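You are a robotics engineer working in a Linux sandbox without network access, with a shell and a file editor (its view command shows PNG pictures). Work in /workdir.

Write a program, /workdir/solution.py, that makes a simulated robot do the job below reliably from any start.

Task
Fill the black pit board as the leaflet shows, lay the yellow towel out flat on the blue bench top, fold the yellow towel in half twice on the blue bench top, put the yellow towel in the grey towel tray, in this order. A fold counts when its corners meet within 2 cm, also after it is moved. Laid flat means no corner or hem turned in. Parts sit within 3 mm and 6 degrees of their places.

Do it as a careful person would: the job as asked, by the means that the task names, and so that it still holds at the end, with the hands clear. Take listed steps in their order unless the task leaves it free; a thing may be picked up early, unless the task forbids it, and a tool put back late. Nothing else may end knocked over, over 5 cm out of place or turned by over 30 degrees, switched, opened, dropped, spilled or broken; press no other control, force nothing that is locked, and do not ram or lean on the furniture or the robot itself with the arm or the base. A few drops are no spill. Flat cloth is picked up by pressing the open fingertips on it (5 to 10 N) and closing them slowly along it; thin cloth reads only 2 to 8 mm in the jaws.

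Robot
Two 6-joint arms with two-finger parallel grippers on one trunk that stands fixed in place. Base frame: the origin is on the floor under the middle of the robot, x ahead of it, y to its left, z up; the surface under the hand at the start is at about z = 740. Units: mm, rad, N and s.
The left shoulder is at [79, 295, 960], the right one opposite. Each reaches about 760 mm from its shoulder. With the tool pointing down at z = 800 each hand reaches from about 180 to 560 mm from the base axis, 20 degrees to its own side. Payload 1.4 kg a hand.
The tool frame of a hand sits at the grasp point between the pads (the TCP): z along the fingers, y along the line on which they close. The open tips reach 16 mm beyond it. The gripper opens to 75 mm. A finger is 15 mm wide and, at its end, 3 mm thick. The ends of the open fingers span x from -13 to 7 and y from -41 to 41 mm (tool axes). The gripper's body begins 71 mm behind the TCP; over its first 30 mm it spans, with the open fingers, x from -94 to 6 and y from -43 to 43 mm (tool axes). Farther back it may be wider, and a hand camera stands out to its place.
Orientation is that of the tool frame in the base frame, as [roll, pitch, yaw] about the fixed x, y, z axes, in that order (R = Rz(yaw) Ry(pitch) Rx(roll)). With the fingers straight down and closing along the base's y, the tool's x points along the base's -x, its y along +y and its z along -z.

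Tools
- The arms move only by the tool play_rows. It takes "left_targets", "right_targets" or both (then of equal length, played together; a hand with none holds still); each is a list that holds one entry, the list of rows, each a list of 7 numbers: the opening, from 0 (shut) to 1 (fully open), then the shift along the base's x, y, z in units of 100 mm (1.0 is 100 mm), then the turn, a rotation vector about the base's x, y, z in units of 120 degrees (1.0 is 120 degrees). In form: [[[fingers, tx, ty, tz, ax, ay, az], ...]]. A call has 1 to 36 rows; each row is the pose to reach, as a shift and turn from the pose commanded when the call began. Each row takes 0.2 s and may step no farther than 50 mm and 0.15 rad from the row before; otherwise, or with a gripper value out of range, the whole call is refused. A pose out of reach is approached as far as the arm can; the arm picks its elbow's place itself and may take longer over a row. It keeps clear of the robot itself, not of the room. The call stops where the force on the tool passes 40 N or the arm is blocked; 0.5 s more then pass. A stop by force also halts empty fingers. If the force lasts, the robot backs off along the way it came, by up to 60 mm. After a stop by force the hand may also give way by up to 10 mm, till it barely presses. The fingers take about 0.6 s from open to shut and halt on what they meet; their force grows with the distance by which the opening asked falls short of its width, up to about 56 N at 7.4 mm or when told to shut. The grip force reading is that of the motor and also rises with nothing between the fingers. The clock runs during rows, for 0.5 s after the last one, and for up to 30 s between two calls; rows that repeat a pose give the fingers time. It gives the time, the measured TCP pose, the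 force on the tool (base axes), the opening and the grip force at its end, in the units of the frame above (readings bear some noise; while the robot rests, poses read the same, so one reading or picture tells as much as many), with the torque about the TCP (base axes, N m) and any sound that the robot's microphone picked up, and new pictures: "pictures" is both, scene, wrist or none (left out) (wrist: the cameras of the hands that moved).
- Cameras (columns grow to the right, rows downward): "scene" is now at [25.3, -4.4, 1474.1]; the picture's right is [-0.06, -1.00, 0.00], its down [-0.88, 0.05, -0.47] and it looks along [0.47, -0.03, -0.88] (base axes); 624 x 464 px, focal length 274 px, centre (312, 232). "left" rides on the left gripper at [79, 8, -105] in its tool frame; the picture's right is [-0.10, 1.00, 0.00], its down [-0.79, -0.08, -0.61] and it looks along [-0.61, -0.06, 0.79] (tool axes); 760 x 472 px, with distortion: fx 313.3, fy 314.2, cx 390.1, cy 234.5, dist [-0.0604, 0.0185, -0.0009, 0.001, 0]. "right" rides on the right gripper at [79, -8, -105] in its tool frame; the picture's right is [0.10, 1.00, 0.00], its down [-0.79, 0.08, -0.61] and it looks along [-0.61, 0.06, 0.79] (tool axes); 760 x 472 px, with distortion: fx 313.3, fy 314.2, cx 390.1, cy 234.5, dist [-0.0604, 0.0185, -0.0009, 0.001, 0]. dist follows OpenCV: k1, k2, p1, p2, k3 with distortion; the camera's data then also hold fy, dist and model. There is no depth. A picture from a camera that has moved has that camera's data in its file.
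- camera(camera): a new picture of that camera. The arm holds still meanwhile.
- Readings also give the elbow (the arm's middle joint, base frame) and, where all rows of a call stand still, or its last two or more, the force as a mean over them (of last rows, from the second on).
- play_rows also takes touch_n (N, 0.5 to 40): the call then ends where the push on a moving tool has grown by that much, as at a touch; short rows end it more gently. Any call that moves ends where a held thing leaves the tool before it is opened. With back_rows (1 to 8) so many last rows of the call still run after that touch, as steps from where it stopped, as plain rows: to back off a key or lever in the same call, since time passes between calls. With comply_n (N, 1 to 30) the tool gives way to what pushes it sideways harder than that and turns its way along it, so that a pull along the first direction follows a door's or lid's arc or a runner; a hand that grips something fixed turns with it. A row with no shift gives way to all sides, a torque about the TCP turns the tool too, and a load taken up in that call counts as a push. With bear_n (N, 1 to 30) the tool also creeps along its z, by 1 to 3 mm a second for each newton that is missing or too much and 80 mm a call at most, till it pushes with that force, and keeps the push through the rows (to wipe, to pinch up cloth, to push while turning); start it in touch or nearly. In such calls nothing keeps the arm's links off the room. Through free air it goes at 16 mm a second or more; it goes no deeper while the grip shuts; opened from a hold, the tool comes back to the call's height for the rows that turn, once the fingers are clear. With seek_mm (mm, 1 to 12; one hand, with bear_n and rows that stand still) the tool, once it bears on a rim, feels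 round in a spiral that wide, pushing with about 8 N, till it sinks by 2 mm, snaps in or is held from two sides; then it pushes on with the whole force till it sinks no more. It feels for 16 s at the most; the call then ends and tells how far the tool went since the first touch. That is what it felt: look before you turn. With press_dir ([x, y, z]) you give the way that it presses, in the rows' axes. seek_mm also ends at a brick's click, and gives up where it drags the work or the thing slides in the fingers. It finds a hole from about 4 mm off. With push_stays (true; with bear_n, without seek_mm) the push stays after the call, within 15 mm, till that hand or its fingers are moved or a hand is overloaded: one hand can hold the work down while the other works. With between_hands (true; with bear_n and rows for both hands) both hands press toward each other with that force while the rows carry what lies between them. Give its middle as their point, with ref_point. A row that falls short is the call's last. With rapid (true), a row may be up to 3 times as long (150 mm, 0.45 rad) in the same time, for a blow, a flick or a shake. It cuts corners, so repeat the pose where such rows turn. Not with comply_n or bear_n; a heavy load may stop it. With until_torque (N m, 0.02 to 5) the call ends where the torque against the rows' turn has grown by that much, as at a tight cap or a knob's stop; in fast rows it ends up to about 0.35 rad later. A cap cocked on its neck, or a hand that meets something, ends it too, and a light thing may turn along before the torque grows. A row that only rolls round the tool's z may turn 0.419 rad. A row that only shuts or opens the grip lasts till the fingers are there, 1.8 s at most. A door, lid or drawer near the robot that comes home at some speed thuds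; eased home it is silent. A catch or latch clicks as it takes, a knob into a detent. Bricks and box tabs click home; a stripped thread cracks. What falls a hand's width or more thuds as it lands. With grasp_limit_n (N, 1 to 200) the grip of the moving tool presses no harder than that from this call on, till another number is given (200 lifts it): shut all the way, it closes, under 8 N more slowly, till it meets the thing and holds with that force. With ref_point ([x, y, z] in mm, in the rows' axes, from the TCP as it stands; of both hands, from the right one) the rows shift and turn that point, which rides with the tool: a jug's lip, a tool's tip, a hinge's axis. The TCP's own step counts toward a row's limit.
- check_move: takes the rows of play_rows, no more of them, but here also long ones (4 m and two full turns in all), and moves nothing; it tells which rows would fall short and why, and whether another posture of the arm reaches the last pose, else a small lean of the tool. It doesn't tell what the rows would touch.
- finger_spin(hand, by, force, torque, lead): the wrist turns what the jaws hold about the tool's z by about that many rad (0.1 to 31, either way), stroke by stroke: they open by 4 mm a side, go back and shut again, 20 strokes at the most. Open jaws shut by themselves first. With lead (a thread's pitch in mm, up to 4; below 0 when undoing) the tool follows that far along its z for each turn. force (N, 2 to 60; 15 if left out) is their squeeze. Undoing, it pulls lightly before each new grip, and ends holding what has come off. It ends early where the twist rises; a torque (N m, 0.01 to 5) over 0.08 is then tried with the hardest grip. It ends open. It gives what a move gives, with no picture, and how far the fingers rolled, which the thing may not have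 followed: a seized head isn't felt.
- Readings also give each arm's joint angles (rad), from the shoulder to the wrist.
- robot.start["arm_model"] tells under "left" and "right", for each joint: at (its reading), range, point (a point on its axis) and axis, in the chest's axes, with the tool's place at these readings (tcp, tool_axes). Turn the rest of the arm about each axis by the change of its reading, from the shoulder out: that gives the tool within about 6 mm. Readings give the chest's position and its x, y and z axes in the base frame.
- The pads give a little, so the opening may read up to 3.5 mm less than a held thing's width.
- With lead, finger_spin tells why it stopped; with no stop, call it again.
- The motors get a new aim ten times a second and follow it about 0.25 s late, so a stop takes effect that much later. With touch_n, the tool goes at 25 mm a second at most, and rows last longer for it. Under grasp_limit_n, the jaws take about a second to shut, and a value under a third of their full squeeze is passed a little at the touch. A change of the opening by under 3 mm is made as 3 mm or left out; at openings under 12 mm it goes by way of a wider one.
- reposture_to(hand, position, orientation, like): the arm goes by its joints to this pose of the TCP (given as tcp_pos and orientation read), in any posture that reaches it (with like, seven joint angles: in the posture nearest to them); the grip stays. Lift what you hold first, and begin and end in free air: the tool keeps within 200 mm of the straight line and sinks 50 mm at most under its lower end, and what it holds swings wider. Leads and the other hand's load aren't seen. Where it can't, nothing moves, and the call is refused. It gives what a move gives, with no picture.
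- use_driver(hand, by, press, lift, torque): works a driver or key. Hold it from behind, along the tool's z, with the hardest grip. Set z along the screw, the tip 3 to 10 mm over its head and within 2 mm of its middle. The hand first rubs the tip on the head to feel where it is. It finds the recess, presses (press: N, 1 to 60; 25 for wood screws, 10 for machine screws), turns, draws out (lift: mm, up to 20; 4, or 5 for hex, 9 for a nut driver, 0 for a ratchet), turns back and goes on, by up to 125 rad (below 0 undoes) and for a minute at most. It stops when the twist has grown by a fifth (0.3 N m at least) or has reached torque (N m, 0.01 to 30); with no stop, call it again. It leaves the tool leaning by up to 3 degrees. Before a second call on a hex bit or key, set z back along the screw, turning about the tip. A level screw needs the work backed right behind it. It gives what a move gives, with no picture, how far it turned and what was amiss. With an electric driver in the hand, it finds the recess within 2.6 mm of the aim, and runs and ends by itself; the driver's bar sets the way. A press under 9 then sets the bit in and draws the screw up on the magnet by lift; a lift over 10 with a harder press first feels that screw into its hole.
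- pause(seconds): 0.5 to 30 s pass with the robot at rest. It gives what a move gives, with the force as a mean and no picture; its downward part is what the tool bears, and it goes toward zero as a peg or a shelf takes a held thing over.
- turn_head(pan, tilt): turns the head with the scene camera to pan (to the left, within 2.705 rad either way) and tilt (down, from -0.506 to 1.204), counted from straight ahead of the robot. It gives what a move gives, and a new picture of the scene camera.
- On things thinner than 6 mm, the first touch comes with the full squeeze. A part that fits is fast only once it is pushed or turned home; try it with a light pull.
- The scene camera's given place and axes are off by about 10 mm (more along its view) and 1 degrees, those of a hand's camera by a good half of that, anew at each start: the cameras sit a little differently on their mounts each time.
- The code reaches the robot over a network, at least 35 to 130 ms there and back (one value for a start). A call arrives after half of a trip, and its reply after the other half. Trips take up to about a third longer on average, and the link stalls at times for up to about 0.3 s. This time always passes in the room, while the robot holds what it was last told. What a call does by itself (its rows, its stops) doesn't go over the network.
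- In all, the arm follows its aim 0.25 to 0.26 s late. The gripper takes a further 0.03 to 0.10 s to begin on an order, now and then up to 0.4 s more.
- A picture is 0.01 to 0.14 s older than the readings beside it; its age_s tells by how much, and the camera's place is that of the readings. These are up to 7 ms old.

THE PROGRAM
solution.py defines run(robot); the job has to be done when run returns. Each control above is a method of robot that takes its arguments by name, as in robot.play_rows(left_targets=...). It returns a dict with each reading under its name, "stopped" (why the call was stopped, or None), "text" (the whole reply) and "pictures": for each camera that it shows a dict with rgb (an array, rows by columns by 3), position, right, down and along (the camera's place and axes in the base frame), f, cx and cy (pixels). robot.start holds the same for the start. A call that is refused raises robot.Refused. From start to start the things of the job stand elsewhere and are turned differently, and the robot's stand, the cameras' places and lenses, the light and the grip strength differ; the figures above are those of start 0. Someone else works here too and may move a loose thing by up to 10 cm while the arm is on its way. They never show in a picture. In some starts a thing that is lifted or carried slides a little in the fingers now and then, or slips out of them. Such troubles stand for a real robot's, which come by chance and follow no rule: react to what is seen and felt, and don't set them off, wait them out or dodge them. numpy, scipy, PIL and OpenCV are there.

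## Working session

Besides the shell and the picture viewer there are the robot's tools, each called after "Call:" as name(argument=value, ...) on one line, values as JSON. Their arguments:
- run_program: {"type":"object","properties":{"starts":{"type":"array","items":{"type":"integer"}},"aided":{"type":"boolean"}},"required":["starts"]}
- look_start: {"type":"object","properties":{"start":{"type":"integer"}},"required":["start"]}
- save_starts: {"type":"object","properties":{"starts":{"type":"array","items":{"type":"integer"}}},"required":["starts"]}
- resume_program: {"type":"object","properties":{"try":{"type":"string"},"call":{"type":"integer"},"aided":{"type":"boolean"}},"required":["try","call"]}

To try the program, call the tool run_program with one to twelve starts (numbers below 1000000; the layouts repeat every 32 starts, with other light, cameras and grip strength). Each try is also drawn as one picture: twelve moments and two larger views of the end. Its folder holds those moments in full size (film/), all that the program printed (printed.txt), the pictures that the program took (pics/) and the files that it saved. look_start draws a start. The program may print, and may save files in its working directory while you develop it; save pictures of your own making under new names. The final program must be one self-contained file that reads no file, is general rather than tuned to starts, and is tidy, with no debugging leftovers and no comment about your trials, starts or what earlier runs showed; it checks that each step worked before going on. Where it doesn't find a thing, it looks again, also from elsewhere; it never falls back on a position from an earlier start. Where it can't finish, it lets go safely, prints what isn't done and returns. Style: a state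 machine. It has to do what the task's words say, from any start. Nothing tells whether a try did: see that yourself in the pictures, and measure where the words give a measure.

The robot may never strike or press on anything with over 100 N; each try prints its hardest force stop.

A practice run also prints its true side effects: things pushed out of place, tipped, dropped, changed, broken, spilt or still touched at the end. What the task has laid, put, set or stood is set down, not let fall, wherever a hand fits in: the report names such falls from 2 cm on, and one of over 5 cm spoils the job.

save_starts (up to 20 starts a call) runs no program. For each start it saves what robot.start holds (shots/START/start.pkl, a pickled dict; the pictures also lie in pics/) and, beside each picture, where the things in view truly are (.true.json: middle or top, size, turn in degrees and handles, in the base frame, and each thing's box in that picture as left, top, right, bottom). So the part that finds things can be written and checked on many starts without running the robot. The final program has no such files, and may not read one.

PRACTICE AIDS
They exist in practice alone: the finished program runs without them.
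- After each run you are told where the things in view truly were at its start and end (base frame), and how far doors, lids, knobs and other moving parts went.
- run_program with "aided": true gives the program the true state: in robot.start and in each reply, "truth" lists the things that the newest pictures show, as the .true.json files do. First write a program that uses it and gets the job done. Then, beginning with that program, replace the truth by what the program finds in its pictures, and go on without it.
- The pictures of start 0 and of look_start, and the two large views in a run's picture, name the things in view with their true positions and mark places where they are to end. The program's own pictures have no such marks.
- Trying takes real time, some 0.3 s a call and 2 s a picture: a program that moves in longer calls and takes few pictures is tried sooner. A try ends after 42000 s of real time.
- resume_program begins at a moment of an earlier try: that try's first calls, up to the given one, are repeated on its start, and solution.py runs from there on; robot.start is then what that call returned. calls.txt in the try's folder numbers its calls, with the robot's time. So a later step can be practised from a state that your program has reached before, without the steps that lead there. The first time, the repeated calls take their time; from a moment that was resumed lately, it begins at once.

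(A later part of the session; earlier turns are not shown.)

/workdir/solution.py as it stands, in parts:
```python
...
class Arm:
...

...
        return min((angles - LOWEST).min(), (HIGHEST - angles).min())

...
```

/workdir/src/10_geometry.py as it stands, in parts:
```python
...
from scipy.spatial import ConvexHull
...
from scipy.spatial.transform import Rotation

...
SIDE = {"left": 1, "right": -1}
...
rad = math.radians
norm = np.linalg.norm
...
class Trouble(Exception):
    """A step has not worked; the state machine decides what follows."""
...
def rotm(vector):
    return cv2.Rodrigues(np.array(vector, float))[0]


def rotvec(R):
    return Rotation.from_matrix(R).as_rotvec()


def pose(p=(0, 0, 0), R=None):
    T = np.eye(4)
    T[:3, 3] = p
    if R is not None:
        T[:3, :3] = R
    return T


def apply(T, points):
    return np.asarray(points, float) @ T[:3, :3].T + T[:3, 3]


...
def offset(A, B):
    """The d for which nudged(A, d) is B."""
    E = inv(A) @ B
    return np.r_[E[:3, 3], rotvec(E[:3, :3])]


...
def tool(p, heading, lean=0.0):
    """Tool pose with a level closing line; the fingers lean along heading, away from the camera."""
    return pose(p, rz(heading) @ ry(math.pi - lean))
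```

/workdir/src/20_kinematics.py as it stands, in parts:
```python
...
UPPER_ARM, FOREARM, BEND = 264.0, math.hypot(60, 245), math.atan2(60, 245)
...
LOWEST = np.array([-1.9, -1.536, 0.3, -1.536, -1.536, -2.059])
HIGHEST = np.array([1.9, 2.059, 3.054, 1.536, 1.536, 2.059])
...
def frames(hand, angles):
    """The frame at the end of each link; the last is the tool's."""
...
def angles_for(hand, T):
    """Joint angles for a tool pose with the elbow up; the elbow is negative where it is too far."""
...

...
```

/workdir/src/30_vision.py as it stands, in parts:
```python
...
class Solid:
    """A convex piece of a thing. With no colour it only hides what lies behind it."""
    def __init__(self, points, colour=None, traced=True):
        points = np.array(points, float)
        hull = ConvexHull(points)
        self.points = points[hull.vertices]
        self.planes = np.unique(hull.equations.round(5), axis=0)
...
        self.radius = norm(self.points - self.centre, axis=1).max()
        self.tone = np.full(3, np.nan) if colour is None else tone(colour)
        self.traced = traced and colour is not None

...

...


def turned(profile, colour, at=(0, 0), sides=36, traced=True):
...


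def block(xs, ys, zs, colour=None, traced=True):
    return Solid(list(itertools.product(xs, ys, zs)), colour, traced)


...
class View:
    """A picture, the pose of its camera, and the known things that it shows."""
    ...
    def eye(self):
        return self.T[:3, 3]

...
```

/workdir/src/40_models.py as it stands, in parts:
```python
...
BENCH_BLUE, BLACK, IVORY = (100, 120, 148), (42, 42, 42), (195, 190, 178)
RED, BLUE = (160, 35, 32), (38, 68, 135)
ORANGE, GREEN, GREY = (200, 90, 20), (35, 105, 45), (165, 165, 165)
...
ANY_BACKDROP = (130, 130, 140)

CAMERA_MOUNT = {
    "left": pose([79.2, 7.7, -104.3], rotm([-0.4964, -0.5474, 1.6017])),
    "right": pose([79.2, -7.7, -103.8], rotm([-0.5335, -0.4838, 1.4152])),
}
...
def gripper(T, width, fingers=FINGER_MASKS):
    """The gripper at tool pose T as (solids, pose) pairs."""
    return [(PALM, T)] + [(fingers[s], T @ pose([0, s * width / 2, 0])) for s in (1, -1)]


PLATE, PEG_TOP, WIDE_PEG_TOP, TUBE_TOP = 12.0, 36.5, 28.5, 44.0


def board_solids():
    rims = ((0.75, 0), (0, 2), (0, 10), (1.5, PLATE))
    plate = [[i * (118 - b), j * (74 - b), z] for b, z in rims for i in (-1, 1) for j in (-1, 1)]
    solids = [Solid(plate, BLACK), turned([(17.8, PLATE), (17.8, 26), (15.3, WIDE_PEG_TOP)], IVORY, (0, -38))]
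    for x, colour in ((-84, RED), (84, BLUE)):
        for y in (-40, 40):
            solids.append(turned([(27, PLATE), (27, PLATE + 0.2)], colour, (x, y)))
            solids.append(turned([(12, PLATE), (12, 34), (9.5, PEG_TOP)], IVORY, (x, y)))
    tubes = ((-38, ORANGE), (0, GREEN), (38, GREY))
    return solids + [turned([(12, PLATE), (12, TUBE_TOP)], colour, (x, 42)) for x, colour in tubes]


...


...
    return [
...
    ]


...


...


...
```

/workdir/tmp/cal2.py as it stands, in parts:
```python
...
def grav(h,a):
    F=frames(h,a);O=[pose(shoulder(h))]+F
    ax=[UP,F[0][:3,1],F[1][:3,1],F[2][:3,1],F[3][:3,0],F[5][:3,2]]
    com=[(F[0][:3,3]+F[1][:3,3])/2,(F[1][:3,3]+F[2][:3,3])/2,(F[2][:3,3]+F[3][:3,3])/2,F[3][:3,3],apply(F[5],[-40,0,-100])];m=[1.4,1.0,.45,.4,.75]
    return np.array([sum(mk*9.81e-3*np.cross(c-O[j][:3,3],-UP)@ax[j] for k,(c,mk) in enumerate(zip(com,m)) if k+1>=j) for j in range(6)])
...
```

View /workdir/tmp/a.png

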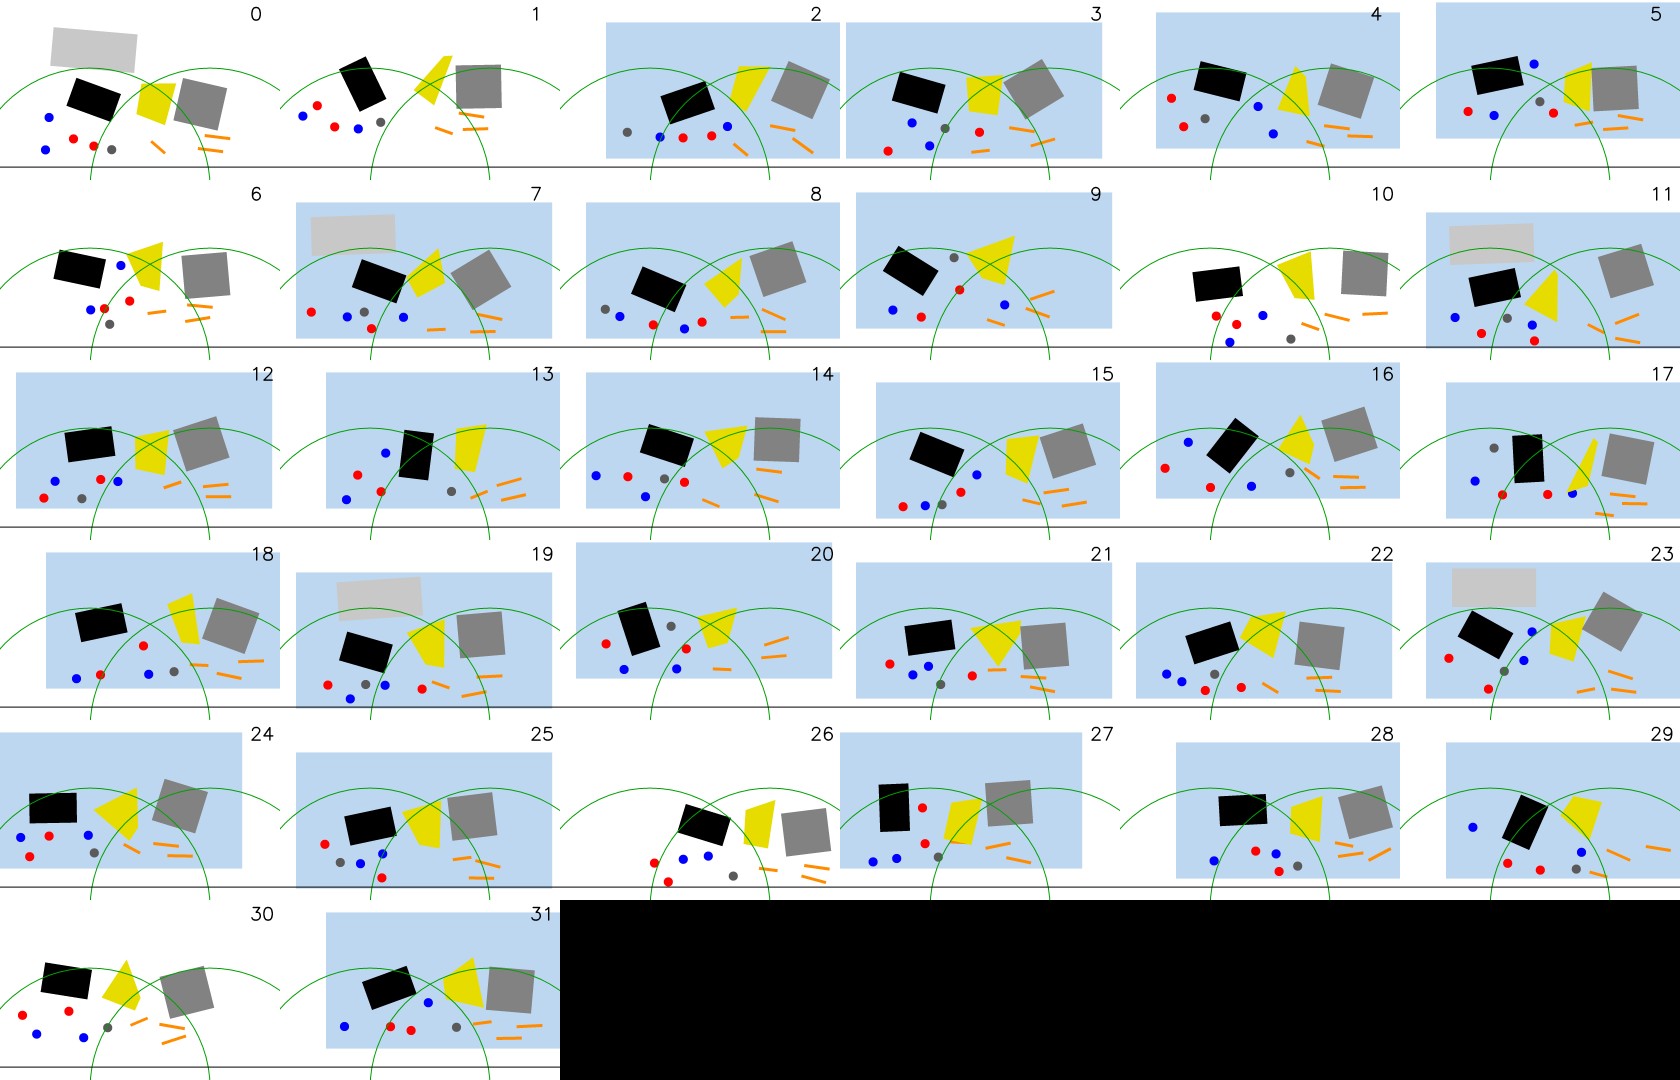

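```bash
cd /workdir
python - <<'E'
s=open('/workdir/src/40_models.py').read()
i=s.index('PLATE, PEG_TOP')
s=s[:i]+'''PLATE, PEG_TOP, WIDE_PEG_TOP, TUBE_TOP = 12.0, 36.5, 28.5, 44.0


def board_solids():
    rims = ((0.75, 0), (0, 2), (0, 10), (1.5, PLATE))
    plate = [[i * (118 - b), j * (74 - b), z] for b, z in rims for i in (-1, 1) for j in (-1, 1)]
    solids = [Solid(plate, BLACK), turned([(17.8, PLATE), (17.8, 26), (15.3, WIDE_PEG_TOP)], IVORY, (0, -38))]
    for x, colour in ((-84, RED), (84, BLUE)):
        for y in (-40, 40):
            solids.append(turned([(27, PLATE), (27, PLATE + 0.2)], colour, (x, y)))
            solids.append(turned([(12, PLATE), (12, 34), (9.5, PEG_TOP)], IVORY, (x, y)))
    tubes = ((-38, ORANGE), (0, GREEN), (38, GREY))
    return solids + [turned([(12, PLATE), (12, TUBE_TOP)], colour, (x, 42)) for x, colour in tubes]


def nut_solids(colour):
    """A flange and a hexagon whose flats face the nut's x."""
    corners = rings([(20.9, 5), (20.9, 17.3)], 6, turn=rad(30))
    return [turned([(23, 0), (23, 5)], colour), Solid(np.vstack([corners, rings([(17.5, 20)], 36)]), colour)]


def socket_solids():
    return [
        turned([(25, 0), (25, 27)], (80, 85, 95), traced=False),
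        turned([(24.9, 27), (24.9, 27.3)], STEEL),
        turned([(16, 27.3), (16, 42)], STEEL),
        block((-6.3, 6.3), (-6.3, 6.3), (42, 42.2), (20, 20, 20)),
    ]


def marker_solids():
    barrel = turned([(6.4, 0), (7.4, 1.5), (7.4, 88.3)], ORANGE, sides=24)
    return [barrel, turned([(7.9, 88.3), (7.9, 124), (6.4, 126)], WHITE, sides=24)]


def valve_tool_solids():
    handle = turned([(5.2, 0), (6.7, 2), (6.7, 59), (4.7, 62)], GREEN, sides=24)
    return [handle, turned([(1.8, 62), (1.8, 90)], STEEL, sides=12)]


def tester_solids():
    head = turned([(6.5, 107.7), (8.6, 114), (8.6, 121), (5, 126.5), (2, 128)], BLACK, sides=24)
    return [turned([(5.9, 0), (5.9, 107.7)], STEEL, sides=24), head]


def tray_solids():
    corners = [rings([(9, 0), (12, 3), (12, 25)], 24, (i * 101, j * 96)) for i in (-1, 1) for j in (-1, 1)]
    return [Solid(np.vstack(corners), TRAY_GREY)]
'''
s=s.replace("ANY_BACKDROP =","STEEL, WHITE, TRAY_GREY = (150, 140, 128), (225, 212, 195), (135, 133, 128)\nANY_BACKDROP =")
s=s.rstrip()+'\n'
open('/workdir/src/40_models.py','w').write(s)
s=open('/workdir/src/30_vision.py').read()
a=s.index('def turned');b=s.index('def block')
s=s[:a]+'''def rings(profile, sides, at=(0, 0), turn=0.0):
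    a = turn + np.arange(sides) * 2 * math.pi / sides
    return np.vstack([np.c_[at[0] + r * np.cos(a), at[1] + r * np.sin(a), np.full(sides, z)] for r, z in profile])


def turned(profile, colour, at=(0, 0), sides=36, traced=True):
    """An upright round piece from (radius, height) pairs."""
    return Solid(rings(profile, sides, at), colour, traced)


'''+s[b:]
open('/workdir/src/30_vision.py','w').write(s)
s=open('/workdir/src/20_kinematics.py').read()
a=s.index('def leeway')
s=s[:a]+'''def weight_torques(angles):
    """The torque of the arm's own weight on the shoulder, the elbow and the wrist (N m)."""
    upper, fore, hand = np.cumsum(angles[1:4])
    wrist = (1.0 + 0.49 * math.cos(angles[4])) * math.sin(hand)
    elbow = wrist + 5.2 * math.sin(fore - BEND)
    return np.array([elbow + 8.5 * math.sin(upper), elbow, wrist])
'''
open('/workdir/src/20_kinematics.py','w').write(s)
E
cat > src/50_arms.py <<'E'
# ---------------------------------------------------------------- the arms and their motion

FULL_OPENING = 75.0
ROBOT_BODY = [block((-300, 168), (-620, 620), (0, 868)), block((-60, 45), (-45, 45), (860, 1400))]


def finger_points():
    """Points on the left finger's skin, with its pad at y = 0."""
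    points = []
    for z in (16, 10, 3, -5, -14, -24, -35, -46, -58, -70):
        edge, thin = (np.interp(-z, (-16, 2.4, 27, 55), v) for v in ((-5.5, -21, -43, -58), (2, 4.2, 10, 20)))
        thick = np.interp(-z, (-16, 12, 48), (3, 7, 22))
        shares = np.linspace(0, 1, 2 + int((8 - edge) / 14))
        points += [[edge + s * (8 - edge), thin + s * (thick - thin), z, 0] for s in shares]
        points += [[edge, 0, z, 0], [8, 0, z, 0]]
    return np.array(points, float)


FINGER_BALLS = finger_points()
HAND_BALLS = np.array(
    [[x, y, -87, 17] for x in (-78, -44, -10) for y in (-27, 0, 27)]
    + [[-44, 0, -125, 42], [-44, 0, -166, 45], [40, 0, -118, 24], [85, 0, -113, 31]],
    float,
)


def placed(T, balls):
    """Balls, given as rows of x, y, z and radius, moved by T."""
    return np.c_[apply(T, balls[:, :3]), balls[:, 3]]


def gap(balls, things, most=80.0):
    """The least distance between some balls and (solids, pose) pairs."""
    for solids, T in things:
        local = (balls[:, :3] - T[:3, 3]) @ T[:3, :3]
        low, high = (local - balls[:, 3:]).min(0), (local + balls[:, 3:]).max(0)
        for solid in solids:
            if np.maximum(low - solid.high, solid.low - high).max() < most:
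                outside = (local @ solid.planes[:, :3].T + solid.planes[:, 3]).max(1)
                most = min(most, (outside - balls[:, 3]).min())
    return most


def gap_between(balls, others):
    return (cdist(balls[:, :3], others[:, :3]) - balls[:, 3:] - others[:, 3]).min()


def between(A, B, share):
    turn = rotm(share * rotvec(B[:3, :3] @ A[:3, :3].T))
    return pose(A[:3, 3] + share * (B[:3, 3] - A[:3, 3]), turn @ A[:3, :3])


def strides(A, B):
    """How many rows at full speed lie between two poses."""
    d = offset(A, B)
    return max(norm(d[:3]) / 45, norm(d[3:]) / 0.135)


def line(A, B, steps=8):
    return [between(A, B, share) for share in np.linspace(0, 1, steps + 1)[1:]]


class Arm:
    """What an arm reads and was told, how its true pose differs from that, and what it holds."""

    def __init__(self, hand, reply):
        self.hand = hand
        self.offsets, self.sag = np.zeros(6), np.full(3, rad(0.3))
        self.mount = CAMERA_MOUNT[hand]
        self.opening, self.held, self.hold = FULL_OPENING, None, None
        self.note(reply)
        self.aim = self.read

    def note(self, reply):
        turn = Rotation.from_euler("xyz", reply[self.hand + "_orientation"]).as_matrix()
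        self.read = pose(reply[self.hand + "_tcp_pos"], turn)
        self.width = reply[self.hand + "_gripper_width"]
        self.force = np.array(reply[self.hand + "_ft_force"])

    def slack(self, angles):
        """How far the true joint angles lie from the ones that are read."""
        return self.offsets + np.r_[0, self.sag * weight_torques(angles), 0, 0]

    def true(self, read):
        angles = angles_for(self.hand, read)
        return frames(self.hand, angles + self.slack(angles))[-1]

    def reading_at(self, T):
        angles = angles_for(self.hand, T)
        return frames(self.hand, angles - self.slack(angles - self.slack(angles)))[-1]

    @property
    def T(self):
        return self.true(self.read)

    def leeway(self, T):
        """How far the joints are from their limits at a true pose (rad)."""
        angles = angles_for(self.hand, T)
        angles = angles - self.slack(angles)
        return min((angles - LOWEST).min(), (HIGHEST - angles).min())

    def balls(self, T, width=None, loaded=True):
        """Balls that cover the arm, and what it holds, at a true pose."""
        half = (self.width if width is None else width) / 2
        finger = FINGER_BALLS + [0, half, 0, 0]
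        parts = [finger, finger * [1, -1, 1, 1], HAND_BALLS]
        if loaded and self.held is not None:
            parts.append(placed(self.hold, self.held.balls))
        base, elbow, wrist = (F[:3, 3] for F in frames(self.hand, angles_for(self.hand, T))[:3])
        links = [[*(elbow + s * (wrist - elbow)), 50] for s in (0, 0.25, 0.5, 0.75, 1)] + [[*(base + elbow) / 2, 50]]
        return np.vstack([placed(T, np.vstack(parts)), links])


class Rig:
    """Plays paths of true tool poses on the robot and takes its pictures."""

    def __init__(self, robot):
        self.robot = robot
        self.arms = {hand: Arm(hand, robot.start) for hand in SIDE}
        self.head_error = np.eye(4)

    def call(self, control, **arguments):
        try:
            reply = getattr(self.robot, control)(**arguments)
        except self.robot.Refused as refusal:
            raise Trouble(f"the robot refused a move: {refusal}")
        for arm in self.arms.values():
            if arm.hand + "_tcp_pos" in reply:
                arm.note(reply)
        return reply

    def play(self, paths, speed=1.0, rest=0, trust=0.0, **options):
        """Follow paths of equal length in step; tells why the robot stopped short, if it did.

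        With trust 1 the rows count from where the arms were read, which takes out their lag.
        """
        nodes = {}
        for arm, path in paths.items():
            arm.aim = between(arm.aim, arm.read, trust)
            nodes[arm] = [arm.aim] + [arm.reading_at(T) for T in path]
        lengths = np.max([[strides(A, B) for A, B in zip(n, n[1:])] for n in nodes.values()], axis=0)
        run = np.r_[0, np.cumsum(lengths + 1e-6)]
        count = max(1, math.ceil(run[-1] / speed - 0.01))
        marks = np.linspace(0, 1, count + 1)[1:]
        if count > 2:
            marks = np.cumsum(np.r_[0.5, np.ones(count - 1), 0.5]) / count
        places = np.interp(np.r_[marks, np.ones(rest)] * run[-1], run, np.arange(len(run)))
        rows = {arm: [pose_along(n, place) for place in places] for arm, n in nodes.items()}
        for first in range(0, len(places), 36):
            stopped = self.send({arm: r[first : first + 36] for arm, r in rows.items()}, **options)
            if stopped:
                return stopped
        return None

    def send(self, rows, openings=None, **options):
        for arm, poses in rows.items():
            widths = openings[arm] if openings else [arm.opening] * len(poses)
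            options[arm.hand + "_targets"] = [[as_row(arm.aim, T, w) for T, w in zip(poses, widths)]]
        stopped = self.call("play_rows", pictures="none", **options)["stopped"]
        for arm, poses in rows.items():
            arm.aim = arm.read if stopped else poses[-1]
        return stopped

    def straight(self, goals, speed=1.0, **options):
        return self.play({arm: line(arm.true(arm.aim), T) for arm, T in goals.items()}, speed, **options)

    def settle(self, goals, within=1.0, tries=3, speed=0.5):
        """Go straight to nearby poses and correct the lag of the soft joints."""
        for _ in range(tries):
            if all(norm(offset(arm.T, T) * [1, 1, 1, 60, 60, 60]) < within for arm, T in goals.items()):
                return
            if self.play({arm: line(arm.T, T) for arm, T in goals.items()}, speed, trust=1.0):
                raise Trouble("the arm met something")

    def grip(self, openings, rows=1, **options):
        """Set the jaws, in so many even steps."""
        steps = {arm: np.linspace(arm.opening, width, rows + 1)[1:] for arm, width in openings.items()}
        for arm, width in openings.items():
            arm.opening = width
        return self.send({arm: [arm.aim] * rows for arm in openings}, steps, **options)

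    def hand_view(self, arm):
        picture = self.call("camera", camera=arm.hand)["pictures"][arm.hand]
        return View(picture, arm.T @ arm.mount, gripper(arm.T, arm.width))

    def head_view(self):
        picture = self.call("camera", camera="scene")["pictures"]["scene"]
        axes = Rotation.from_matrix(np.array([picture["right"], picture["down"], picture["along"]]).T).as_matrix()
        return View(picture, pose(picture["position"], axes) @ self.head_error, [(ROBOT_BODY, np.eye(4))])


def pose_along(nodes, place):
    k = min(int(place), len(nodes) - 2)
    return between(nodes[k], nodes[k + 1], place - k)


def as_row(start, T, width):
    turn = rotvec(T[:3, :3] @ start[:3, :3].T) / rad(120)
    return [float(v) for v in (min(1, max(0, width / FULL_OPENING)), *(T[:3, 3] - start[:3, 3]) / 100, *turn)]


def sweep(hand, A, B, steps=None):
    """The poses on the way from A to B when all joints turn evenly."""
    a, b = angles_for(hand, A), angles_for(hand, B)
    steps = steps or max(2, math.ceil(abs(b - a) @ [16, 16, 12, 7, 5, 4]))
    return [frames(hand, a + share * (b - a))[-1] for share in np.linspace(0, 1, steps + 1)[1:]]


def parked(hand):
    """A pose in which the arm hides nothing of the bench from the head."""
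    return tool([280, 300 * SIDE[hand], 1300], 0, rad(90))
E
python - <<'E'
import re
s=open('/workdir/src/30_vision.py').read()
s=s.replace("        self.centre = (self.points.min(0) + self.points.max(0)) / 2\n","        self.low, self.high = self.points.min(0), self.points.max(0)\n        self.centre = (self.low + self.high) / 2\n")
open('/workdir/src/30_vision.py','w').write(s)
s=open('/workdir/src/10_geometry.py').read()
s=s.replace("from scipy.spatial.transform","from scipy.spatial.distance import cdist\nfrom scipy.spatial.transform")
open('/workdir/src/10_geometry.py','w').write(s)
E
cat > dev/build.sh <<'E'
#!/bin/bash
# build.sh [dev files...] : concatenates src (+ dev additions) into solution.py
cd /workdir
python - "$@" <<'P'
import glob,sys
parts=[open(f).read().strip('\n') for f in sorted(glob.glob('src/[0-9]*.py'))+sys.argv[1:]]
open('solution.py','w').write('\n\n\n'.join(parts)+'\n')
compile(open('solution.py').read(),'solution.py','exec')
P
E
chmod +x dev/build.sh
cat > dev/hook.py <<'E'
import pickle, time, traceback, os
np.set_printoptions(precision=1, suppress=True, linewidth=200)
_t0=time.time();_LOG=[];_NOW=[0.0];_TRUTH={}
def say(*a):
    with open('log.txt','a') as f: print('%4.0f %5.1f #%d'%(time.time()-_t0,_NOW[0],len(_LOG)),*a,file=f)
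_call=Rig.call
def _logged(self,control,**k):
    r=_call(self,control,**k);_NOW[0]=r.get('time',_NOW[0])
    for t in r.get('truth',[]): _TRUTH.setdefault(t['name'],[]).append(t)
    _LOG.append(1)
    with open('log.pkl','ab') as f: pickle.dump((control,k,r,{h:dict(T=a.T,aim=a.aim,mount=a.mount,width=a.width,hold=a.hold) for h,a in self.arms.items()}),f)
    if r.get('stopped'): say('  stop:',r['stopped'])
    if 'leant' in r.get('text',''): say('  LEANT:',[l for l in r['text'].split('\n') if 'leant' in l])
    return r
Rig.call=_logged
E
cat > dev/ex4.py <<'E'
def run(robot):
    rig=Rig(robot);A=rig.arms
    rig.play({a:sweep(h,a.T,parked(h),20) for h,a in A.items()})
    for a in A.values(): say(a.hand,offset(a.T,parked(a.hand))*[1,1,1,57,57,57])
    rig.call('turn_head',pan=0.0,tilt=1.05)
    for a in A.values(): rig.hand_view(a)
E
cat >> dev/lib.py <<'E'
def load(run):
    L=[]
    with open(glob.glob(f'/workdir/runs/{run}')[0]+'/log.pkl','rb') as f:
        while True:
            try: L.append(pickle.load(f))
            except EOFError: return L
E
dev/build.sh dev/hook.py dev/ex4.py; python -c "
exec(open('dev/lib.py').read())
print(angles_for('left',parked('left')),weight_torques(np.array([0,.8,1.2,.6,0,0])))
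exec(open('tmp/cal2.py').read().split('def canon')[0].split('\n',2)[2]);print(grav('left',np.array([0,.8,1.2,.6,0,0])))"
```

```text
[ 0.   -0.81  1.69  0.69 -0.    0.  ] [11.97  5.88  0.77]
[ 0.   11.98  5.85  0.74  0.    0.  ]
```

Call:
run_program(starts=[0,1,6,7,9,10,13,17,20,26,29,30], aided=true)

```text
start 0: the program ran to its end; ended at 5 s after 4 calls; force stops 0; side effects: none; picture: runs/007_start0/film.png
truly, at the start (base frame, mm): black pit board middle [501.0, 282.0, 763.0], turned -110.0 degrees; red wheel nut middle [270.0, 281.0, 750.0], turned -126.0 degrees; red wheel nut middle [306.0, 383.0, 750.0], turned -76.0 degrees; blue wheel nut middle [413.0, 505.0, 750.0], turned 158.0 degrees; blue wheel nut middle [251.0, 523.0, 750.0], turned -13.0 degrees; wheel nut socket middle [252.0, 192.0, 761.0], turned -31.0 degrees; orange paint marker middle [250.0, -302.0, 747.0], turned -7.0 degrees; green valve tool middle [264.0, -40.0, 746.0], turned 139.0 degrees; tyre pressure tester middle [315.0, -337.0, 747.0], turned -7.0 degrees; yellow towel middle [476.0, -14.0, 760.0], its own corners [[446.0, 18.0, 743.0], [364.0, -53.0, 743.0], [583.0, -130.0, 743.0], [488.0, 82.0, 764.0]], 41% lying open; tray top [479.0, -251.0, 744.0], turned -103.0 degrees; grey towel tray middle [479.0, -251.0, 752.0], turned -103.0 degrees; leaflet middle [750.0, 281.0, 873.0], turned -95.0 degrees
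truly, at the end (base frame, mm): black pit board middle [501.0, 282.0, 763.0], turned -110.0 degrees; red wheel nut middle [270.0, 281.0, 750.0], turned -126.0 degrees; red wheel nut middle [306.0, 383.0, 750.0], turned -76.0 degrees; blue wheel nut middle [413.0, 505.0, 750.0], turned 158.0 degrees; blue wheel nut middle [251.0, 523.0, 750.0], turned -13.0 degrees; wheel nut socket middle [252.0, 192.0, 761.0], turned -31.0 degrees; orange paint marker middle [250.0, -302.0, 747.0], turned -7.0 degrees; green valve tool middle [264.0, -40.0, 746.0], turned 139.0 degrees; tyre pressure tester middle [315.0, -337.0, 747.0], turned -7.0 degrees; yellow towel middle [476.0, -14.0, 760.0], its own corners [[446.0, 18.0, 743.0], [364.0, -53.0, 743.0], [583.0, -130.0, 743.0], [488.0, 82.0, 764.0]], 41% lying open; tray top [479.0, -251.0, 744.0], turned -103.0 degrees

start 1: the program ran to its end; ended at 5 s after 4 calls; force stops 0; side effects: none; picture: runs/007_start1/film.png
truly, at the start (base frame, mm): black pit board middle [580.0, 337.0, 763.0], turned -154.0 degrees; red wheel nut middle [366.0, 477.0, 750.0], turned 8.0 degrees; red wheel nut middle [472.0, 564.0, 750.0], turned -87.0 degrees; blue wheel nut middle [356.0, 359.0, 750.0], turned 19.0 degrees; blue wheel nut middle [420.0, 636.0, 750.0], turned 39.0 degrees; wheel nut socket middle [389.0, 247.0, 761.0], turned 28.0 degrees; orange paint marker middle [355.0, -227.0, 747.0], turned 2.0 degrees; green valve tool middle [347.0, -69.0, 746.0], turned 160.0 degrees; tyre pressure tester middle [425.0, -207.0, 747.0], turned -9.0 degrees; yellow towel middle [589.0, -4.0, 759.0], its own corners [[558.0, 65.0, 743.0], [474.0, -20.0, 743.0], [722.0, -113.0, 743.0], [623.0, 96.0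, 744.0]], 38% lying open; tray top [567.0, -243.0, 744.0], turned -89.0 degrees; grey towel tray middle [567.0, -243.0, 752.0], turned -89.0 degrees
truly, at the end (base frame, mm): black pit board middle [580.0, 337.0, 763.0], turned -154.0 degrees; red wheel nut middle [366.0, 477.0, 750.0], turned 8.0 degrees; red wheel nut middle [472.0, 564.0, 750.0], turned -87.0 degrees; blue wheel nut middle [356.0, 359.0, 750.0], turned 19.0 degrees; blue wheel nut middle [420.0, 636.0, 750.0], turned 39.0 degrees; wheel nut socket middle [389.0, 247.0, 761.0], turned 28.0 degrees; orange paint marker middle [355.0, -227.0, 747.0], turned 2.0 degrees; green valve tool middle [347.0, -69.0, 746.0], turned 160.0 degrees; tyre pressure tester middle [425.0, -207.0, 747.0], turned -9.0 degrees; yellow towel middle [589.0, -4.0, 759.0], its own corners [[558.0, 65.0, 743.0], [474.0, -20.0, 743.0], [722.0, -113.0, 743.0], [623.0, 96.0, 744.0]], 38% lying open; blue bench top top [648.0, 80.0, 740.0], turned -90.0 degrees; tray top [567.0, -243.0, 744.0], turned -89.0 degrees

start 6: the program ran to its end; ended at 5 s after 4 calls; force stops 0; side effects: none; picture: runs/007_start6/film.png
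truly, at the start (base frame, mm): black pit board middle [555.0, 352.0, 763.0], turned 78.0 degrees; red wheel nut middle [357.0, 228.0, 750.0], turned -114.0 degrees; red wheel nut middle [395.0, 102.0, 750.0], turned 27.0 degrees; blue wheel nut middle [573.0, 146.0, 750.0], turned 166.0 degrees; blue wheel nut middle [351.0, 297.0, 750.0], turned 91.0 degrees; wheel nut socket middle [279.0, 202.0, 761.0], turned -169.0 degrees; orange paint marker middle [303.0, -238.0, 747.0], turned 9.0 degrees; green valve tool middle [339.0, -34.0, 746.0], turned -172.0 degrees; tyre pressure tester middle [370.0, -249.0, 747.0], turned -5.0 degrees; yellow towel middle [553.0, -2.0, 757.0], its own corners [[514.0, 56.0, 743.0], [439.0, -37.0, 743.0], [683.0, -40.0, 743.0], [629.0, 119.0, 745.0]], 37% lying open; tray top [523.0, -279.0, 744.0], turned -85.0 degrees; grey towel tray middle [523.0, -279.0, 752.0], turned -85.0 degrees
truly, at the end (base frame, mm): black pit board middle [555.0, 352.0, 763.0], turned 78.0 degrees; red wheel nut middle [357.0, 228.0, 750.0], turned -114.0 degrees; red wheel nut middle [395.0, 102.0, 750.0], turned 27.0 degrees; blue wheel nut middle [573.0, 146.0, 750.0], turned 166.0 degrees; blue wheel nut middle [351.0, 297.0, 750.0], turned 91.0 degrees; wheel nut socket middle [279.0, 202.0, 761.0], turned -169.0 degrees; orange paint marker middle [303.0, -238.0, 747.0], turned 9.0 degrees; green valve tool middle [339.0, -34.0, 746.0], turned -172.0 degrees; tyre pressure tester middle [370.0, -249.0, 747.0], turned -5.0 degrees; yellow towel middle [553.0, -2.0, 757.0], its own corners [[514.0, 56.0, 743.0], [439.0, -37.0, 743.0], [683.0, -40.0, 743.0], [629.0, 119.0, 745.0]], 37% lying open; tray top [523.0, -279.0, 744.0], turned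 -85.0 degrees

start 7: the program ran to its end; ended at 5 s after 4 calls; force stops 0; side effects: none; picture: runs/007_start7/film.png
truly, at the start (base frame, mm): black pit board middle [494.0, 255.0, 763.0], turned 70.0 degrees; red wheel nut middle [340.0, 594.0, 750.0], turned -15.0 degrees; red wheel nut middle [257.0, 293.0, 750.0], turned -143.0 degrees; blue wheel nut middle [314.0, 133.0, 750.0], turned 125.0 degrees; blue wheel nut middle [316.0, 414.0, 750.0], turned 154.0 degrees; wheel nut socket middle [340.0, 329.0, 761.0], turned -7.0 degrees; orange paint marker middle [242.0, -264.0, 747.0], turned 1.0 degrees; green valve tool middle [252.0, -31.0, 746.0], turned -177.0 degrees; tyre pressure tester middle [316.0, -298.0, 747.0], turned -12.0 degrees; yellow towel middle [514.0, 13.0, 759.0], its own corners [[413.0, 63.0, 743.0], [404.0, -18.0, 743.0], [659.0, -41.0, 743.0], [514.0, 119.0, 744.0]], 38% lying open; blue bench top top [548.0, 30.0, 740.0], turned -90.0 degrees; tray top [501.0, -254.0, 744.0], turned -59.0 degrees; grey towel tray middle [501.0, -254.0, 752.0], turned -59.0 degrees; leaflet middle [725.0, 384.0, 873.0], turned -88.0 degrees
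truly, at the end (base frame, mm): black pit board middle [494.0, 255.0, 763.0], turned 70.0 degrees; red wheel nut middle [340.0, 594.0, 750.0], turned -15.0 degrees; red wheel nut middle [257.0, 293.0, 750.0], turned -143.0 degrees; blue wheel nut middle [314.0, 133.0, 750.0], turned 125.0 degrees; blue wheel nut middle [316.0, 414.0, 750.0], turned 154.0 degrees; wheel nut socket middle [340.0, 329.0, 761.0], turned -7.0 degrees; orange paint marker middle [242.0, -264.0, 747.0], turned 1.0 degrees; green valve tool middle [252.0, -31.0, 746.0], turned -177.0 degrees; tyre pressure tester middle [316.0, -298.0, 747.0], turned -12.0 degrees; yellow towel middle [514.0, 13.0, 759.0], its own corners [[413.0, 63.0, 743.0], [404.0, -18.0, 743.0], [659.0, -41.0, 743.0], [514.0, 119.0, 744.0]], 38% lying open; blue bench top top [548.0, 30.0, 740.0], turned -90.0 degrees; tray top [501.0, -254.0, 744.0], turned -59.0 degrees

start 9: the program ran to its end; ended at 5 s after 4 calls; force stops 0; side effects: none; picture: runs/007_start9/film.png
truly, at the start (base frame, mm): black pit board middle [546.0, 397.0, 763.0], turned -122.0 degrees; red wheel nut middle [451.0, 152.0, 750.0], turned 135.0 degrees; red wheel nut middle [315.0, 344.0, 750.0], turned 8.0 degrees; blue wheel nut middle [376.0, -73.0, 750.0], turned -61.0 degrees; blue wheel nut middle [350.0, 486.0, 750.0], turned 132.0 degrees; wheel nut socket middle [612.0, 180.0, 761.0], turned -90.0 degrees; orange paint marker middle [337.0, -238.0, 747.0], turned -20.0 degrees; green valve tool middle [288.0, -29.0, 746.0], turned 162.0 degrees; tyre pressure tester middle [424.0, -261.0, 747.0], turned 19.0 degrees; yellow towel middle [585.0, -21.0, 756.0], its own corners [[538.0, 47.0,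 743.0], [464.0, -46.0, 743.0], [722.0, -124.0, 743.0], [634.0, 120.0, 745.0]], 50% lying open; blue bench top top [598.0, 30.0, 740.0], turned -90.0 degrees; tray top [618.0, -282.0, 744.0], turned -92.0 degrees
truly, at the end (base frame, mm): black pit board middle [546.0, 397.0, 763.0], turned -122.0 degrees; red wheel nut middle [451.0, 152.0, 750.0], turned 135.0 degrees; red wheel nut middle [315.0, 344.0, 750.0], turned 8.0 degrees; blue wheel nut middle [376.0, -73.0, 750.0], turned -61.0 degrees; blue wheel nut middle [350.0, 486.0, 750.0], turned 132.0 degrees; wheel nut socket middle [612.0, 180.0, 761.0], turned -90.0 degrees; orange paint marker middle [337.0, -238.0, 747.0], turned -20.0 degrees; green valve tool middle [288.0, -29.0, 746.0], turned 162.0 degrees; tyre pressure tester middle [424.0, -261.0, 747.0], turned 19.0 degrees; yellow towel middle [585.0, -21.0, 756.0], its own corners [[538.0, 47.0, 743.0], [464.0, -46.0, 743.0], [722.0, -124.0, 743.0], [634.0, 120.0, 745.0]], 50% lying open; blue bench top top [598.0, 30.0, 740.0], turned -90.0 degrees; tray top [618.0, -282.0, 744.0], turned -92.0 degrees

start 10: the program ran to its end; ended at 5 s after 4 calls; force stops 0; side effects: none; picture: runs/007_start10/film.png
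truly, at the start (base frame, mm): black pit board middle [480.0, 262.0, 763.0], turned -83.0 degrees; red wheel nut middle [278.0, 167.0, 750.0], turned -141.0 degrees; red wheel nut middle [320.0, 269.0, 750.0], turned -58.0 degrees; blue wheel nut middle [189.0, 201.0, 750.0], turned -12.0 degrees; blue wheel nut middle [323.0, 36.0, 750.0], turned -165.0 degrees; wheel nut socket middle [205.0, -104.0, 761.0], turned -108.0 degrees; orange paint marker middle [332.0, -525.0, 747.0], turned 3.0 degrees; green valve tool middle [268.0, -201.0, 746.0], turned 160.0 degrees; tyre pressure tester middle [314.0, -335.0, 747.0], turned -14.0 degrees; yellow towel middle [499.0, -157.0, 757.0], its own corners [[447.0, -99.0, 743.0], [383.0, -203.0, 743.0], [630.0, -193.0, 743.0], [575.0, -35.0, 745.0]], 41% lying open; tray top [533.0, -473.0, 744.0], turned -93.0 degrees; grey towel tray middle [533.0, -473.0, 752.0], turned -93.0 degrees
truly, at the end (base frame, mm): black pit board middle [480.0, 262.0, 763.0], turned -83.0 degrees; red wheel nut middle [278.0, 167.0, 750.0], turned -141.0 degrees; red wheel nut middle [320.0, 269.0, 750.0], turned -58.0 degrees; blue wheel nut middle [189.0, 201.0, 750.0], turned -12.0 degrees; blue wheel nut middle [323.0, 36.0, 750.0], turned -165.0 degrees; wheel nut socket middle [205.0, -104.0, 761.0], turned -108.0 degrees; orange paint marker middle [332.0, -525.0, 747.0], turned 3.0 degrees; green valve tool middle [268.0, -201.0, 746.0], turned 160.0 degrees; tyre pressure tester middle [314.0, -335.0, 747.0], turned -14.0 degrees; yellow towel middle [499.0, -157.0, 757.0], its own corners [[447.0, -99.0, 743.0], [383.0, -203.0, 743.0], [630.0, -193.0, 743.0], [575.0, -35.0, 745.0]], 41% lying open; blue bench top top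 [498.0, -120.0, 740.0], turned -90.0 degrees; tray top [533.0, -473.0, 744.0], turned -93.0 degrees

start 13: the program ran to its end; ended at 5 s after 4 calls; force stops 0; side effects: none; picture: runs/007_start13/film.png
truly, at the start (base frame, mm): black pit board middle [525.0, 69.0, 763.0], turned 173.0 degrees; red wheel nut middle [342.0, 245.0, 750.0], turned 177.0 degrees; red wheel nut middle [425.0, 362.0, 750.0], turned -52.0 degrees; blue wheel nut middle [535.0, 222.0, 750.0], turned -153.0 degrees; blue wheel nut middle [302.0, 418.0, 750.0], turned 17.0 degrees; wheel nut socket middle [343.0, -107.0, 761.0], turned -162.0 degrees; orange paint marker middle [313.0, -417.0, 747.0], turned 13.0 degrees; green valve tool middle [327.0, -245.0, 746.0], turned -158.0 degrees; tyre pressure tester middle [390.0, -395.0, 747.0], turned 16.0 degrees; yellow towel middle [548.0, -186.0, 759.0], its own corners [[457.0, -123.0, 743.0], [434.0, -211.0, 743.0], [679.0, -283.0, 743.0], [561.0, -79.0, 744.0]], 39% lying open; blue bench top top [598.0, -120.0, 740.0], turned -90.0 degrees
truly, at the end (base frame, mm): black pit board middle [525.0, 69.0, 763.0], turned 173.0 degrees; red wheel nut middle [342.0, 245.0, 750.0], turned 177.0 degrees; red wheel nut middle [425.0, 362.0, 750.0], turned -52.0 degrees; blue wheel nut middle [535.0, 222.0, 750.0], turned -153.0 degrees; blue wheel nut middle [302.0, 418.0, 750.0], turned 17.0 degrees; wheel nut socket middle [343.0, -107.0, 761.0], turned -162.0 degrees; orange paint marker middle [313.0, -417.0, 747.0], turned 13.0 degrees; green valve tool middle [327.0, -245.0, 746.0], turned -158.0 degrees; tyre pressure tester middle [390.0, -395.0, 747.0], turned 16.0 degrees; yellow towel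 middle [548.0, -186.0, 759.0], its own corners [[457.0, -123.0, 743.0], [434.0, -211.0, 743.0], [679.0, -283.0, 743.0], [561.0, -79.0, 744.0]], 39% lying open; tray top [595.0, -395.0, 744.0], turned -114.0 degrees

start 17: the program ran to its end; ended at 5 s after 4 calls; force stops 0; side effects: none; picture: runs/007_start17/film.png
truly, at the start (base frame, mm): black pit board middle [507.0, 109.0, 763.0], turned 3.0 degrees; red wheel nut middle [326.0, 238.0, 750.0], turned 133.0 degrees; red wheel nut middle [328.0, 12.0, 750.0], turned -68.0 degrees; blue wheel nut middle [334.0, -112.0, 750.0], turned -51.0 degrees; blue wheel nut middle [395.0, 375.0, 750.0], turned 125.0 degrees; wheel nut socket middle [560.0, 280.0, 761.0], turned -158.0 degrees; orange paint marker middle [282.0, -423.0, 747.0], turned -1.0 degrees; green valve tool middle [228.0, -272.0, 746.0], turned 172.0 degrees; tyre pressure tester middle [324.0, -363.0, 747.0], turned -6.0 degrees; yellow towel middle [465.0, -149.0, 758.0], its own corners [[336.0, -80.0, 743.0], [371.0, -188.0, 744.0], [610.0, -218.0, 743.0], [485.0, -59.0, 752.0]], 35% lying open; blue bench top top [548.0, -120.0, 740.0], turned -90.0 degrees; tray top [505.0, -389.0, 744.0], turned -101.0 degrees; grey towel tray middle [505.0, -389.0, 752.0], turned -101.0 degrees
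truly, at the end (base frame, mm): black pit board middle [507.0, 109.0, 763.0], turned 3.0 degrees; red wheel nut middle [326.0, 238.0, 750.0], turned 133.0 degrees; red wheel nut middle [328.0, 12.0, 750.0], turned -68.0 degrees; blue wheel nut middle [334.0, -112.0, 750.0], turned -51.0 degrees; blue wheel nut middle [395.0, 375.0, 750.0], turned 125.0 degrees; wheel nut socket middle [560.0, 280.0, 761.0], turned -158.0 degrees; orange paint marker middle [282.0, -423.0, 747.0], turned -1.0 degrees; green valve tool middle [228.0, -272.0, 746.0], turned 172.0 degrees; tyre pressure tester middle [324.0, -363.0, 747.0], turned -6.0 degrees; yellow towel middle [465.0, -149.0, 758.0], its own corners [[336.0, -80.0, 743.0], [371.0, -188.0, 744.0], [610.0, -218.0, 743.0], [485.0, -59.0, 752.0]], 35% lying open; tray top [505.0, -389.0, 744.0], turned -101.0 degrees

start 20: the program ran to its end; ended at 5 s after 4 calls; force stops 0; side effects: none; picture: runs/007_start20/film.png
truly, at the start (base frame, mm): black pit board middle [556.0, 356.0, 763.0], turned -162.0 degrees; red wheel nut middle [481.0, 520.0, 750.0], turned -69.0 degrees; red wheel nut middle [456.0, 119.0, 750.0], turned 137.0 degrees; blue wheel nut middle [353.0, 430.0, 750.0], turned -7.0 degrees; blue wheel nut middle [356.0, 167.0, 750.0], turned -101.0 degrees; wheel nut socket middle [569.0, 195.0, 761.0], turned -68.0 degrees; orange paint marker middle [417.0, -319.0, 747.0], turned 5.0 degrees; green valve tool middle [354.0, -60.0, 746.0], turned 177.0 degrees; tyre pressure tester middle [494.0, -332.0, 747.0], turned 18.0 degrees; yellow towel middle [550.0, -31.0, 760.0], its own corners [[537.0, 31.0, 743.0], [430.0, -29.0, 743.0], [667.0, -123.0, 743.0],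 [616.0, 64.0, 745.0]], 34% lying open; blue bench top top [648.0, 30.0, 740.0], turned -90.0 degrees; tray top [705.0, -289.0, 744.0], turned -73.0 degrees
truly, at the end (base frame, mm): black pit board middle [556.0, 356.0, 763.0], turned -162.0 degrees; red wheel nut middle [481.0, 520.0, 750.0], turned -69.0 degrees; red wheel nut middle [456.0, 119.0, 750.0], turned 137.0 degrees; blue wheel nut middle [353.0, 430.0, 750.0], turned -7.0 degrees; blue wheel nut middle [356.0, 167.0, 750.0], turned -101.0 degrees; wheel nut socket middle [569.0, 195.0, 761.0], turned -68.0 degrees; orange paint marker middle [417.0, -319.0, 747.0], turned 5.0 degrees; green valve tool middle [354.0, -60.0, 746.0], turned 177.0 degrees; tyre pressure tester middle [494.0, -332.0, 747.0], turned 18.0 degrees; yellow towel middle [550.0, -31.0, 760.0], its own corners [[537.0, 31.0, 743.0], [430.0, -29.0, 743.0], [667.0, -123.0, 743.0], [616.0, 64.0, 745.0]], 34% lying open; blue bench top top [648.0, 30.0, 740.0], turned -90.0 degrees; tray top [705.0, -289.0, 744.0], turned -73.0 degrees

start 26: the program ran to its end; ended at 5 s after 4 calls; force stops 0; side effects: none; picture: runs/007_start26/film.png
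truly, at the start (base frame, mm): black pit board middle [475.0, 30.0, 763.0], turned -107.0 degrees; red wheel nut middle [191.0, 209.0, 750.0], turned -120.0 degrees; red wheel nut middle [285.0, 278.0, 750.0], turned -141.0 degrees; blue wheel nut middle [320.0, 9.0, 750.0], turned 147.0 degrees; blue wheel nut middle [304.0, 134.0, 750.0], turned -111.0 degrees; wheel nut socket middle [220.0, -116.0, 761.0], turned 124.0 degrees; orange paint marker middle [204.0, -518.0, 747.0], turned -15.0 degrees; green valve tool middle [253.0, -291.0, 746.0], turned 173.0 degrees; tyre pressure tester middle [264.0, -534.0, 747.0], turned -8.0 degrees; yellow towel middle [460.0, -240.0, 759.0], its own corners [[381.0, -168.0, 743.0], [345.0, -263.0, 743.0], [600.0, -326.0, 743.0], [471.0, -137.0, 745.0]], 38% lying open; tray top [439.0, -480.0, 744.0], turned -83.0 degrees; grey towel tray middle [439.0, -480.0, 752.0], turned -83.0 degrees
truly, at the end (base frame, mm): black pit board middle [475.0, 30.0, 763.0], turned -107.0 degrees; red wheel nut middle [191.0, 209.0, 750.0], turned -120.0 degrees; red wheel nut middle [285.0, 278.0, 750.0], turned -141.0 degrees; blue wheel nut middle [320.0, 9.0, 750.0], turned 147.0 degrees; blue wheel nut middle [304.0, 134.0, 750.0], turned -111.0 degrees; wheel nut socket middle [220.0, -116.0, 761.0], turned 124.0 degrees; orange paint marker middle [204.0, -518.0, 747.0], turned -15.0 degrees; green valve tool middle [253.0, -291.0, 746.0], turned 173.0 degrees; tyre pressure tester middle [264.0, -534.0, 747.0], turned -8.0 degrees; yellow towel middle [460.0, -240.0, 759.0], its own corners [[381.0, -168.0, 743.0], [345.0, -263.0, 743.0], [600.0, -326.0, 743.0], [471.0, -137.0, 745.0]], 38% lying open; blue bench top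 top [498.0, -220.0, 740.0], turned -90.0 degrees; tray top [439.0, -480.0, 744.0], turned -83.0 degrees

start 29: the program ran to its end; ended at 5 s after 4 calls; force stops 0; side effects: none; picture: runs/007_start29/film.png
truly, at the start (base frame, mm): black pit board middle [489.0, 125.0, 763.0], turned -24.0 degrees; red wheel nut middle [284.0, 212.0, 750.0], turned 159.0 degrees; red wheel nut middle [250.0, 49.0, 750.0], turned -49.0 degrees; blue wheel nut middle [339.0, -157.0, 750.0], turned -7.0 degrees; blue wheel nut middle [464.0, 386.0, 750.0], turned 146.0 degrees; wheel nut socket middle [255.0, -131.0, 761.0], turned 165.0 degrees; orange paint marker middle [358.0, -541.0, 747.0], turned -9.0 degrees; green valve tool middle [228.0, -242.0, 746.0], turned 164.0 degrees; tyre pressure tester middle [325.0, -342.0, 747.0], turned -24.0 degrees; yellow towel middle [508.0, -161.0, 760.0], its own corners [[477.0, -99.0, 743.0], [397.0, -195.0, 743.0], [644.0, -238.0, 743.0], [523.0, -51.0, 744.0]], 38% lying open; blue bench top top [548.0, -120.0, 740.0], turned -90.0 degrees; tray top [543.0, -426.0, 744.0], turned -94.0 degrees
truly, at the end (base frame, mm): black pit board middle [489.0, 125.0, 763.0], turned -24.0 degrees; red wheel nut middle [284.0, 212.0, 750.0], turned 159.0 degrees; red wheel nut middle [250.0, 49.0, 750.0], turned -49.0 degrees; blue wheel nut middle [339.0, -157.0, 750.0], turned -7.0 degrees; blue wheel nut middle [464.0, 386.0, 750.0], turned 146.0 degrees; wheel nut socket middle [255.0, -131.0, 761.0], turned 165.0 degrees; orange paint marker middle [358.0, -541.0, 747.0], turned -9.0 degrees; green valve tool middle [228.0, -242.0, 746.0], turned 164.0 degrees; tyre pressure tester middle [325.0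, -342.0, 747.0], turned -24.0 degrees; yellow towel middle [508.0, -161.0, 760.0], its own corners [[477.0, -99.0, 743.0], [397.0, -195.0, 743.0], [644.0, -238.0, 743.0], [523.0, -51.0, 744.0]], 38% lying open; tray top [543.0, -426.0, 744.0], turned -94.0 degrees

start 30: the program ran to its end; ended at 5 s after 4 calls; force stops 0; side effects: none; picture: runs/007_start30/film.png
truly, at the start (base frame, mm): black pit board middle [596.0, 419.0, 763.0], turned -99.0 degrees; red wheel nut middle [424.0, 638.0, 750.0], turned 103.0 degrees; red wheel nut middle [444.0, 406.0, 750.0], turned -46.0 degrees; blue wheel nut middle [330.0, 567.0, 750.0], turned 135.0 degrees; blue wheel nut middle [312.0, 332.0, 750.0], turned 15.0 degrees; wheel nut socket middle [362.0, 212.0, 761.0], turned -58.0 degrees; orange paint marker middle [301.0, -119.0, 747.0], turned 18.0 degrees; green valve tool middle [392.0, 55.0, 746.0], turned -157.0 degrees; tyre pressure tester middle [368.0, -110.0, 747.0], turned -10.0 degrees; yellow towel middle [543.0, 134.0, 758.0], its own corners [[490.0, 176.0, 743.0], [448.0, 76.0, 743.0], [702.0, 117.0, 743.0], [513.0, 242.0, 753.0]], 35% lying open; tray top [539.0, -184.0, 744.0], turned -76.0 degrees; grey towel tray middle [539.0, -184.0, 752.0], turned -76.0 degrees
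truly, at the end (base frame, mm): black pit board middle [596.0, 419.0, 763.0], turned -99.0 degrees; red wheel nut middle [424.0, 638.0, 750.0], turned 103.0 degrees; red wheel nut middle [444.0, 406.0, 750.0], turned -46.0 degrees; blue wheel nut middle [330.0, 567.0, 750.0], turned 135.0 degrees; blue wheel nut middle [312.0, 332.0, 750.0], turned 15.0 degrees; wheel nut socket middle [362.0, 212.0, 761.0], turned -58.0 degrees; orange paint marker middle [301.0, -119.0, 747.0], turned 18.0 degrees; green valve tool middle [392.0, 55.0, 746.0], turned -157.0 degrees; tyre pressure tester middle [368.0, -110.0, 747.0], turned -10.0 degrees; yellow towel middle [543.0, 134.0, 758.0], its own corners [[490.0, 176.0, 743.0], [448.0, 76.0, 743.0], [702.0, 117.0, 743.0], [513.0, 242.0, 753.0]], 35% lying open; tray top [539.0, -184.0, 744.0], turned -76.0 degrees
```

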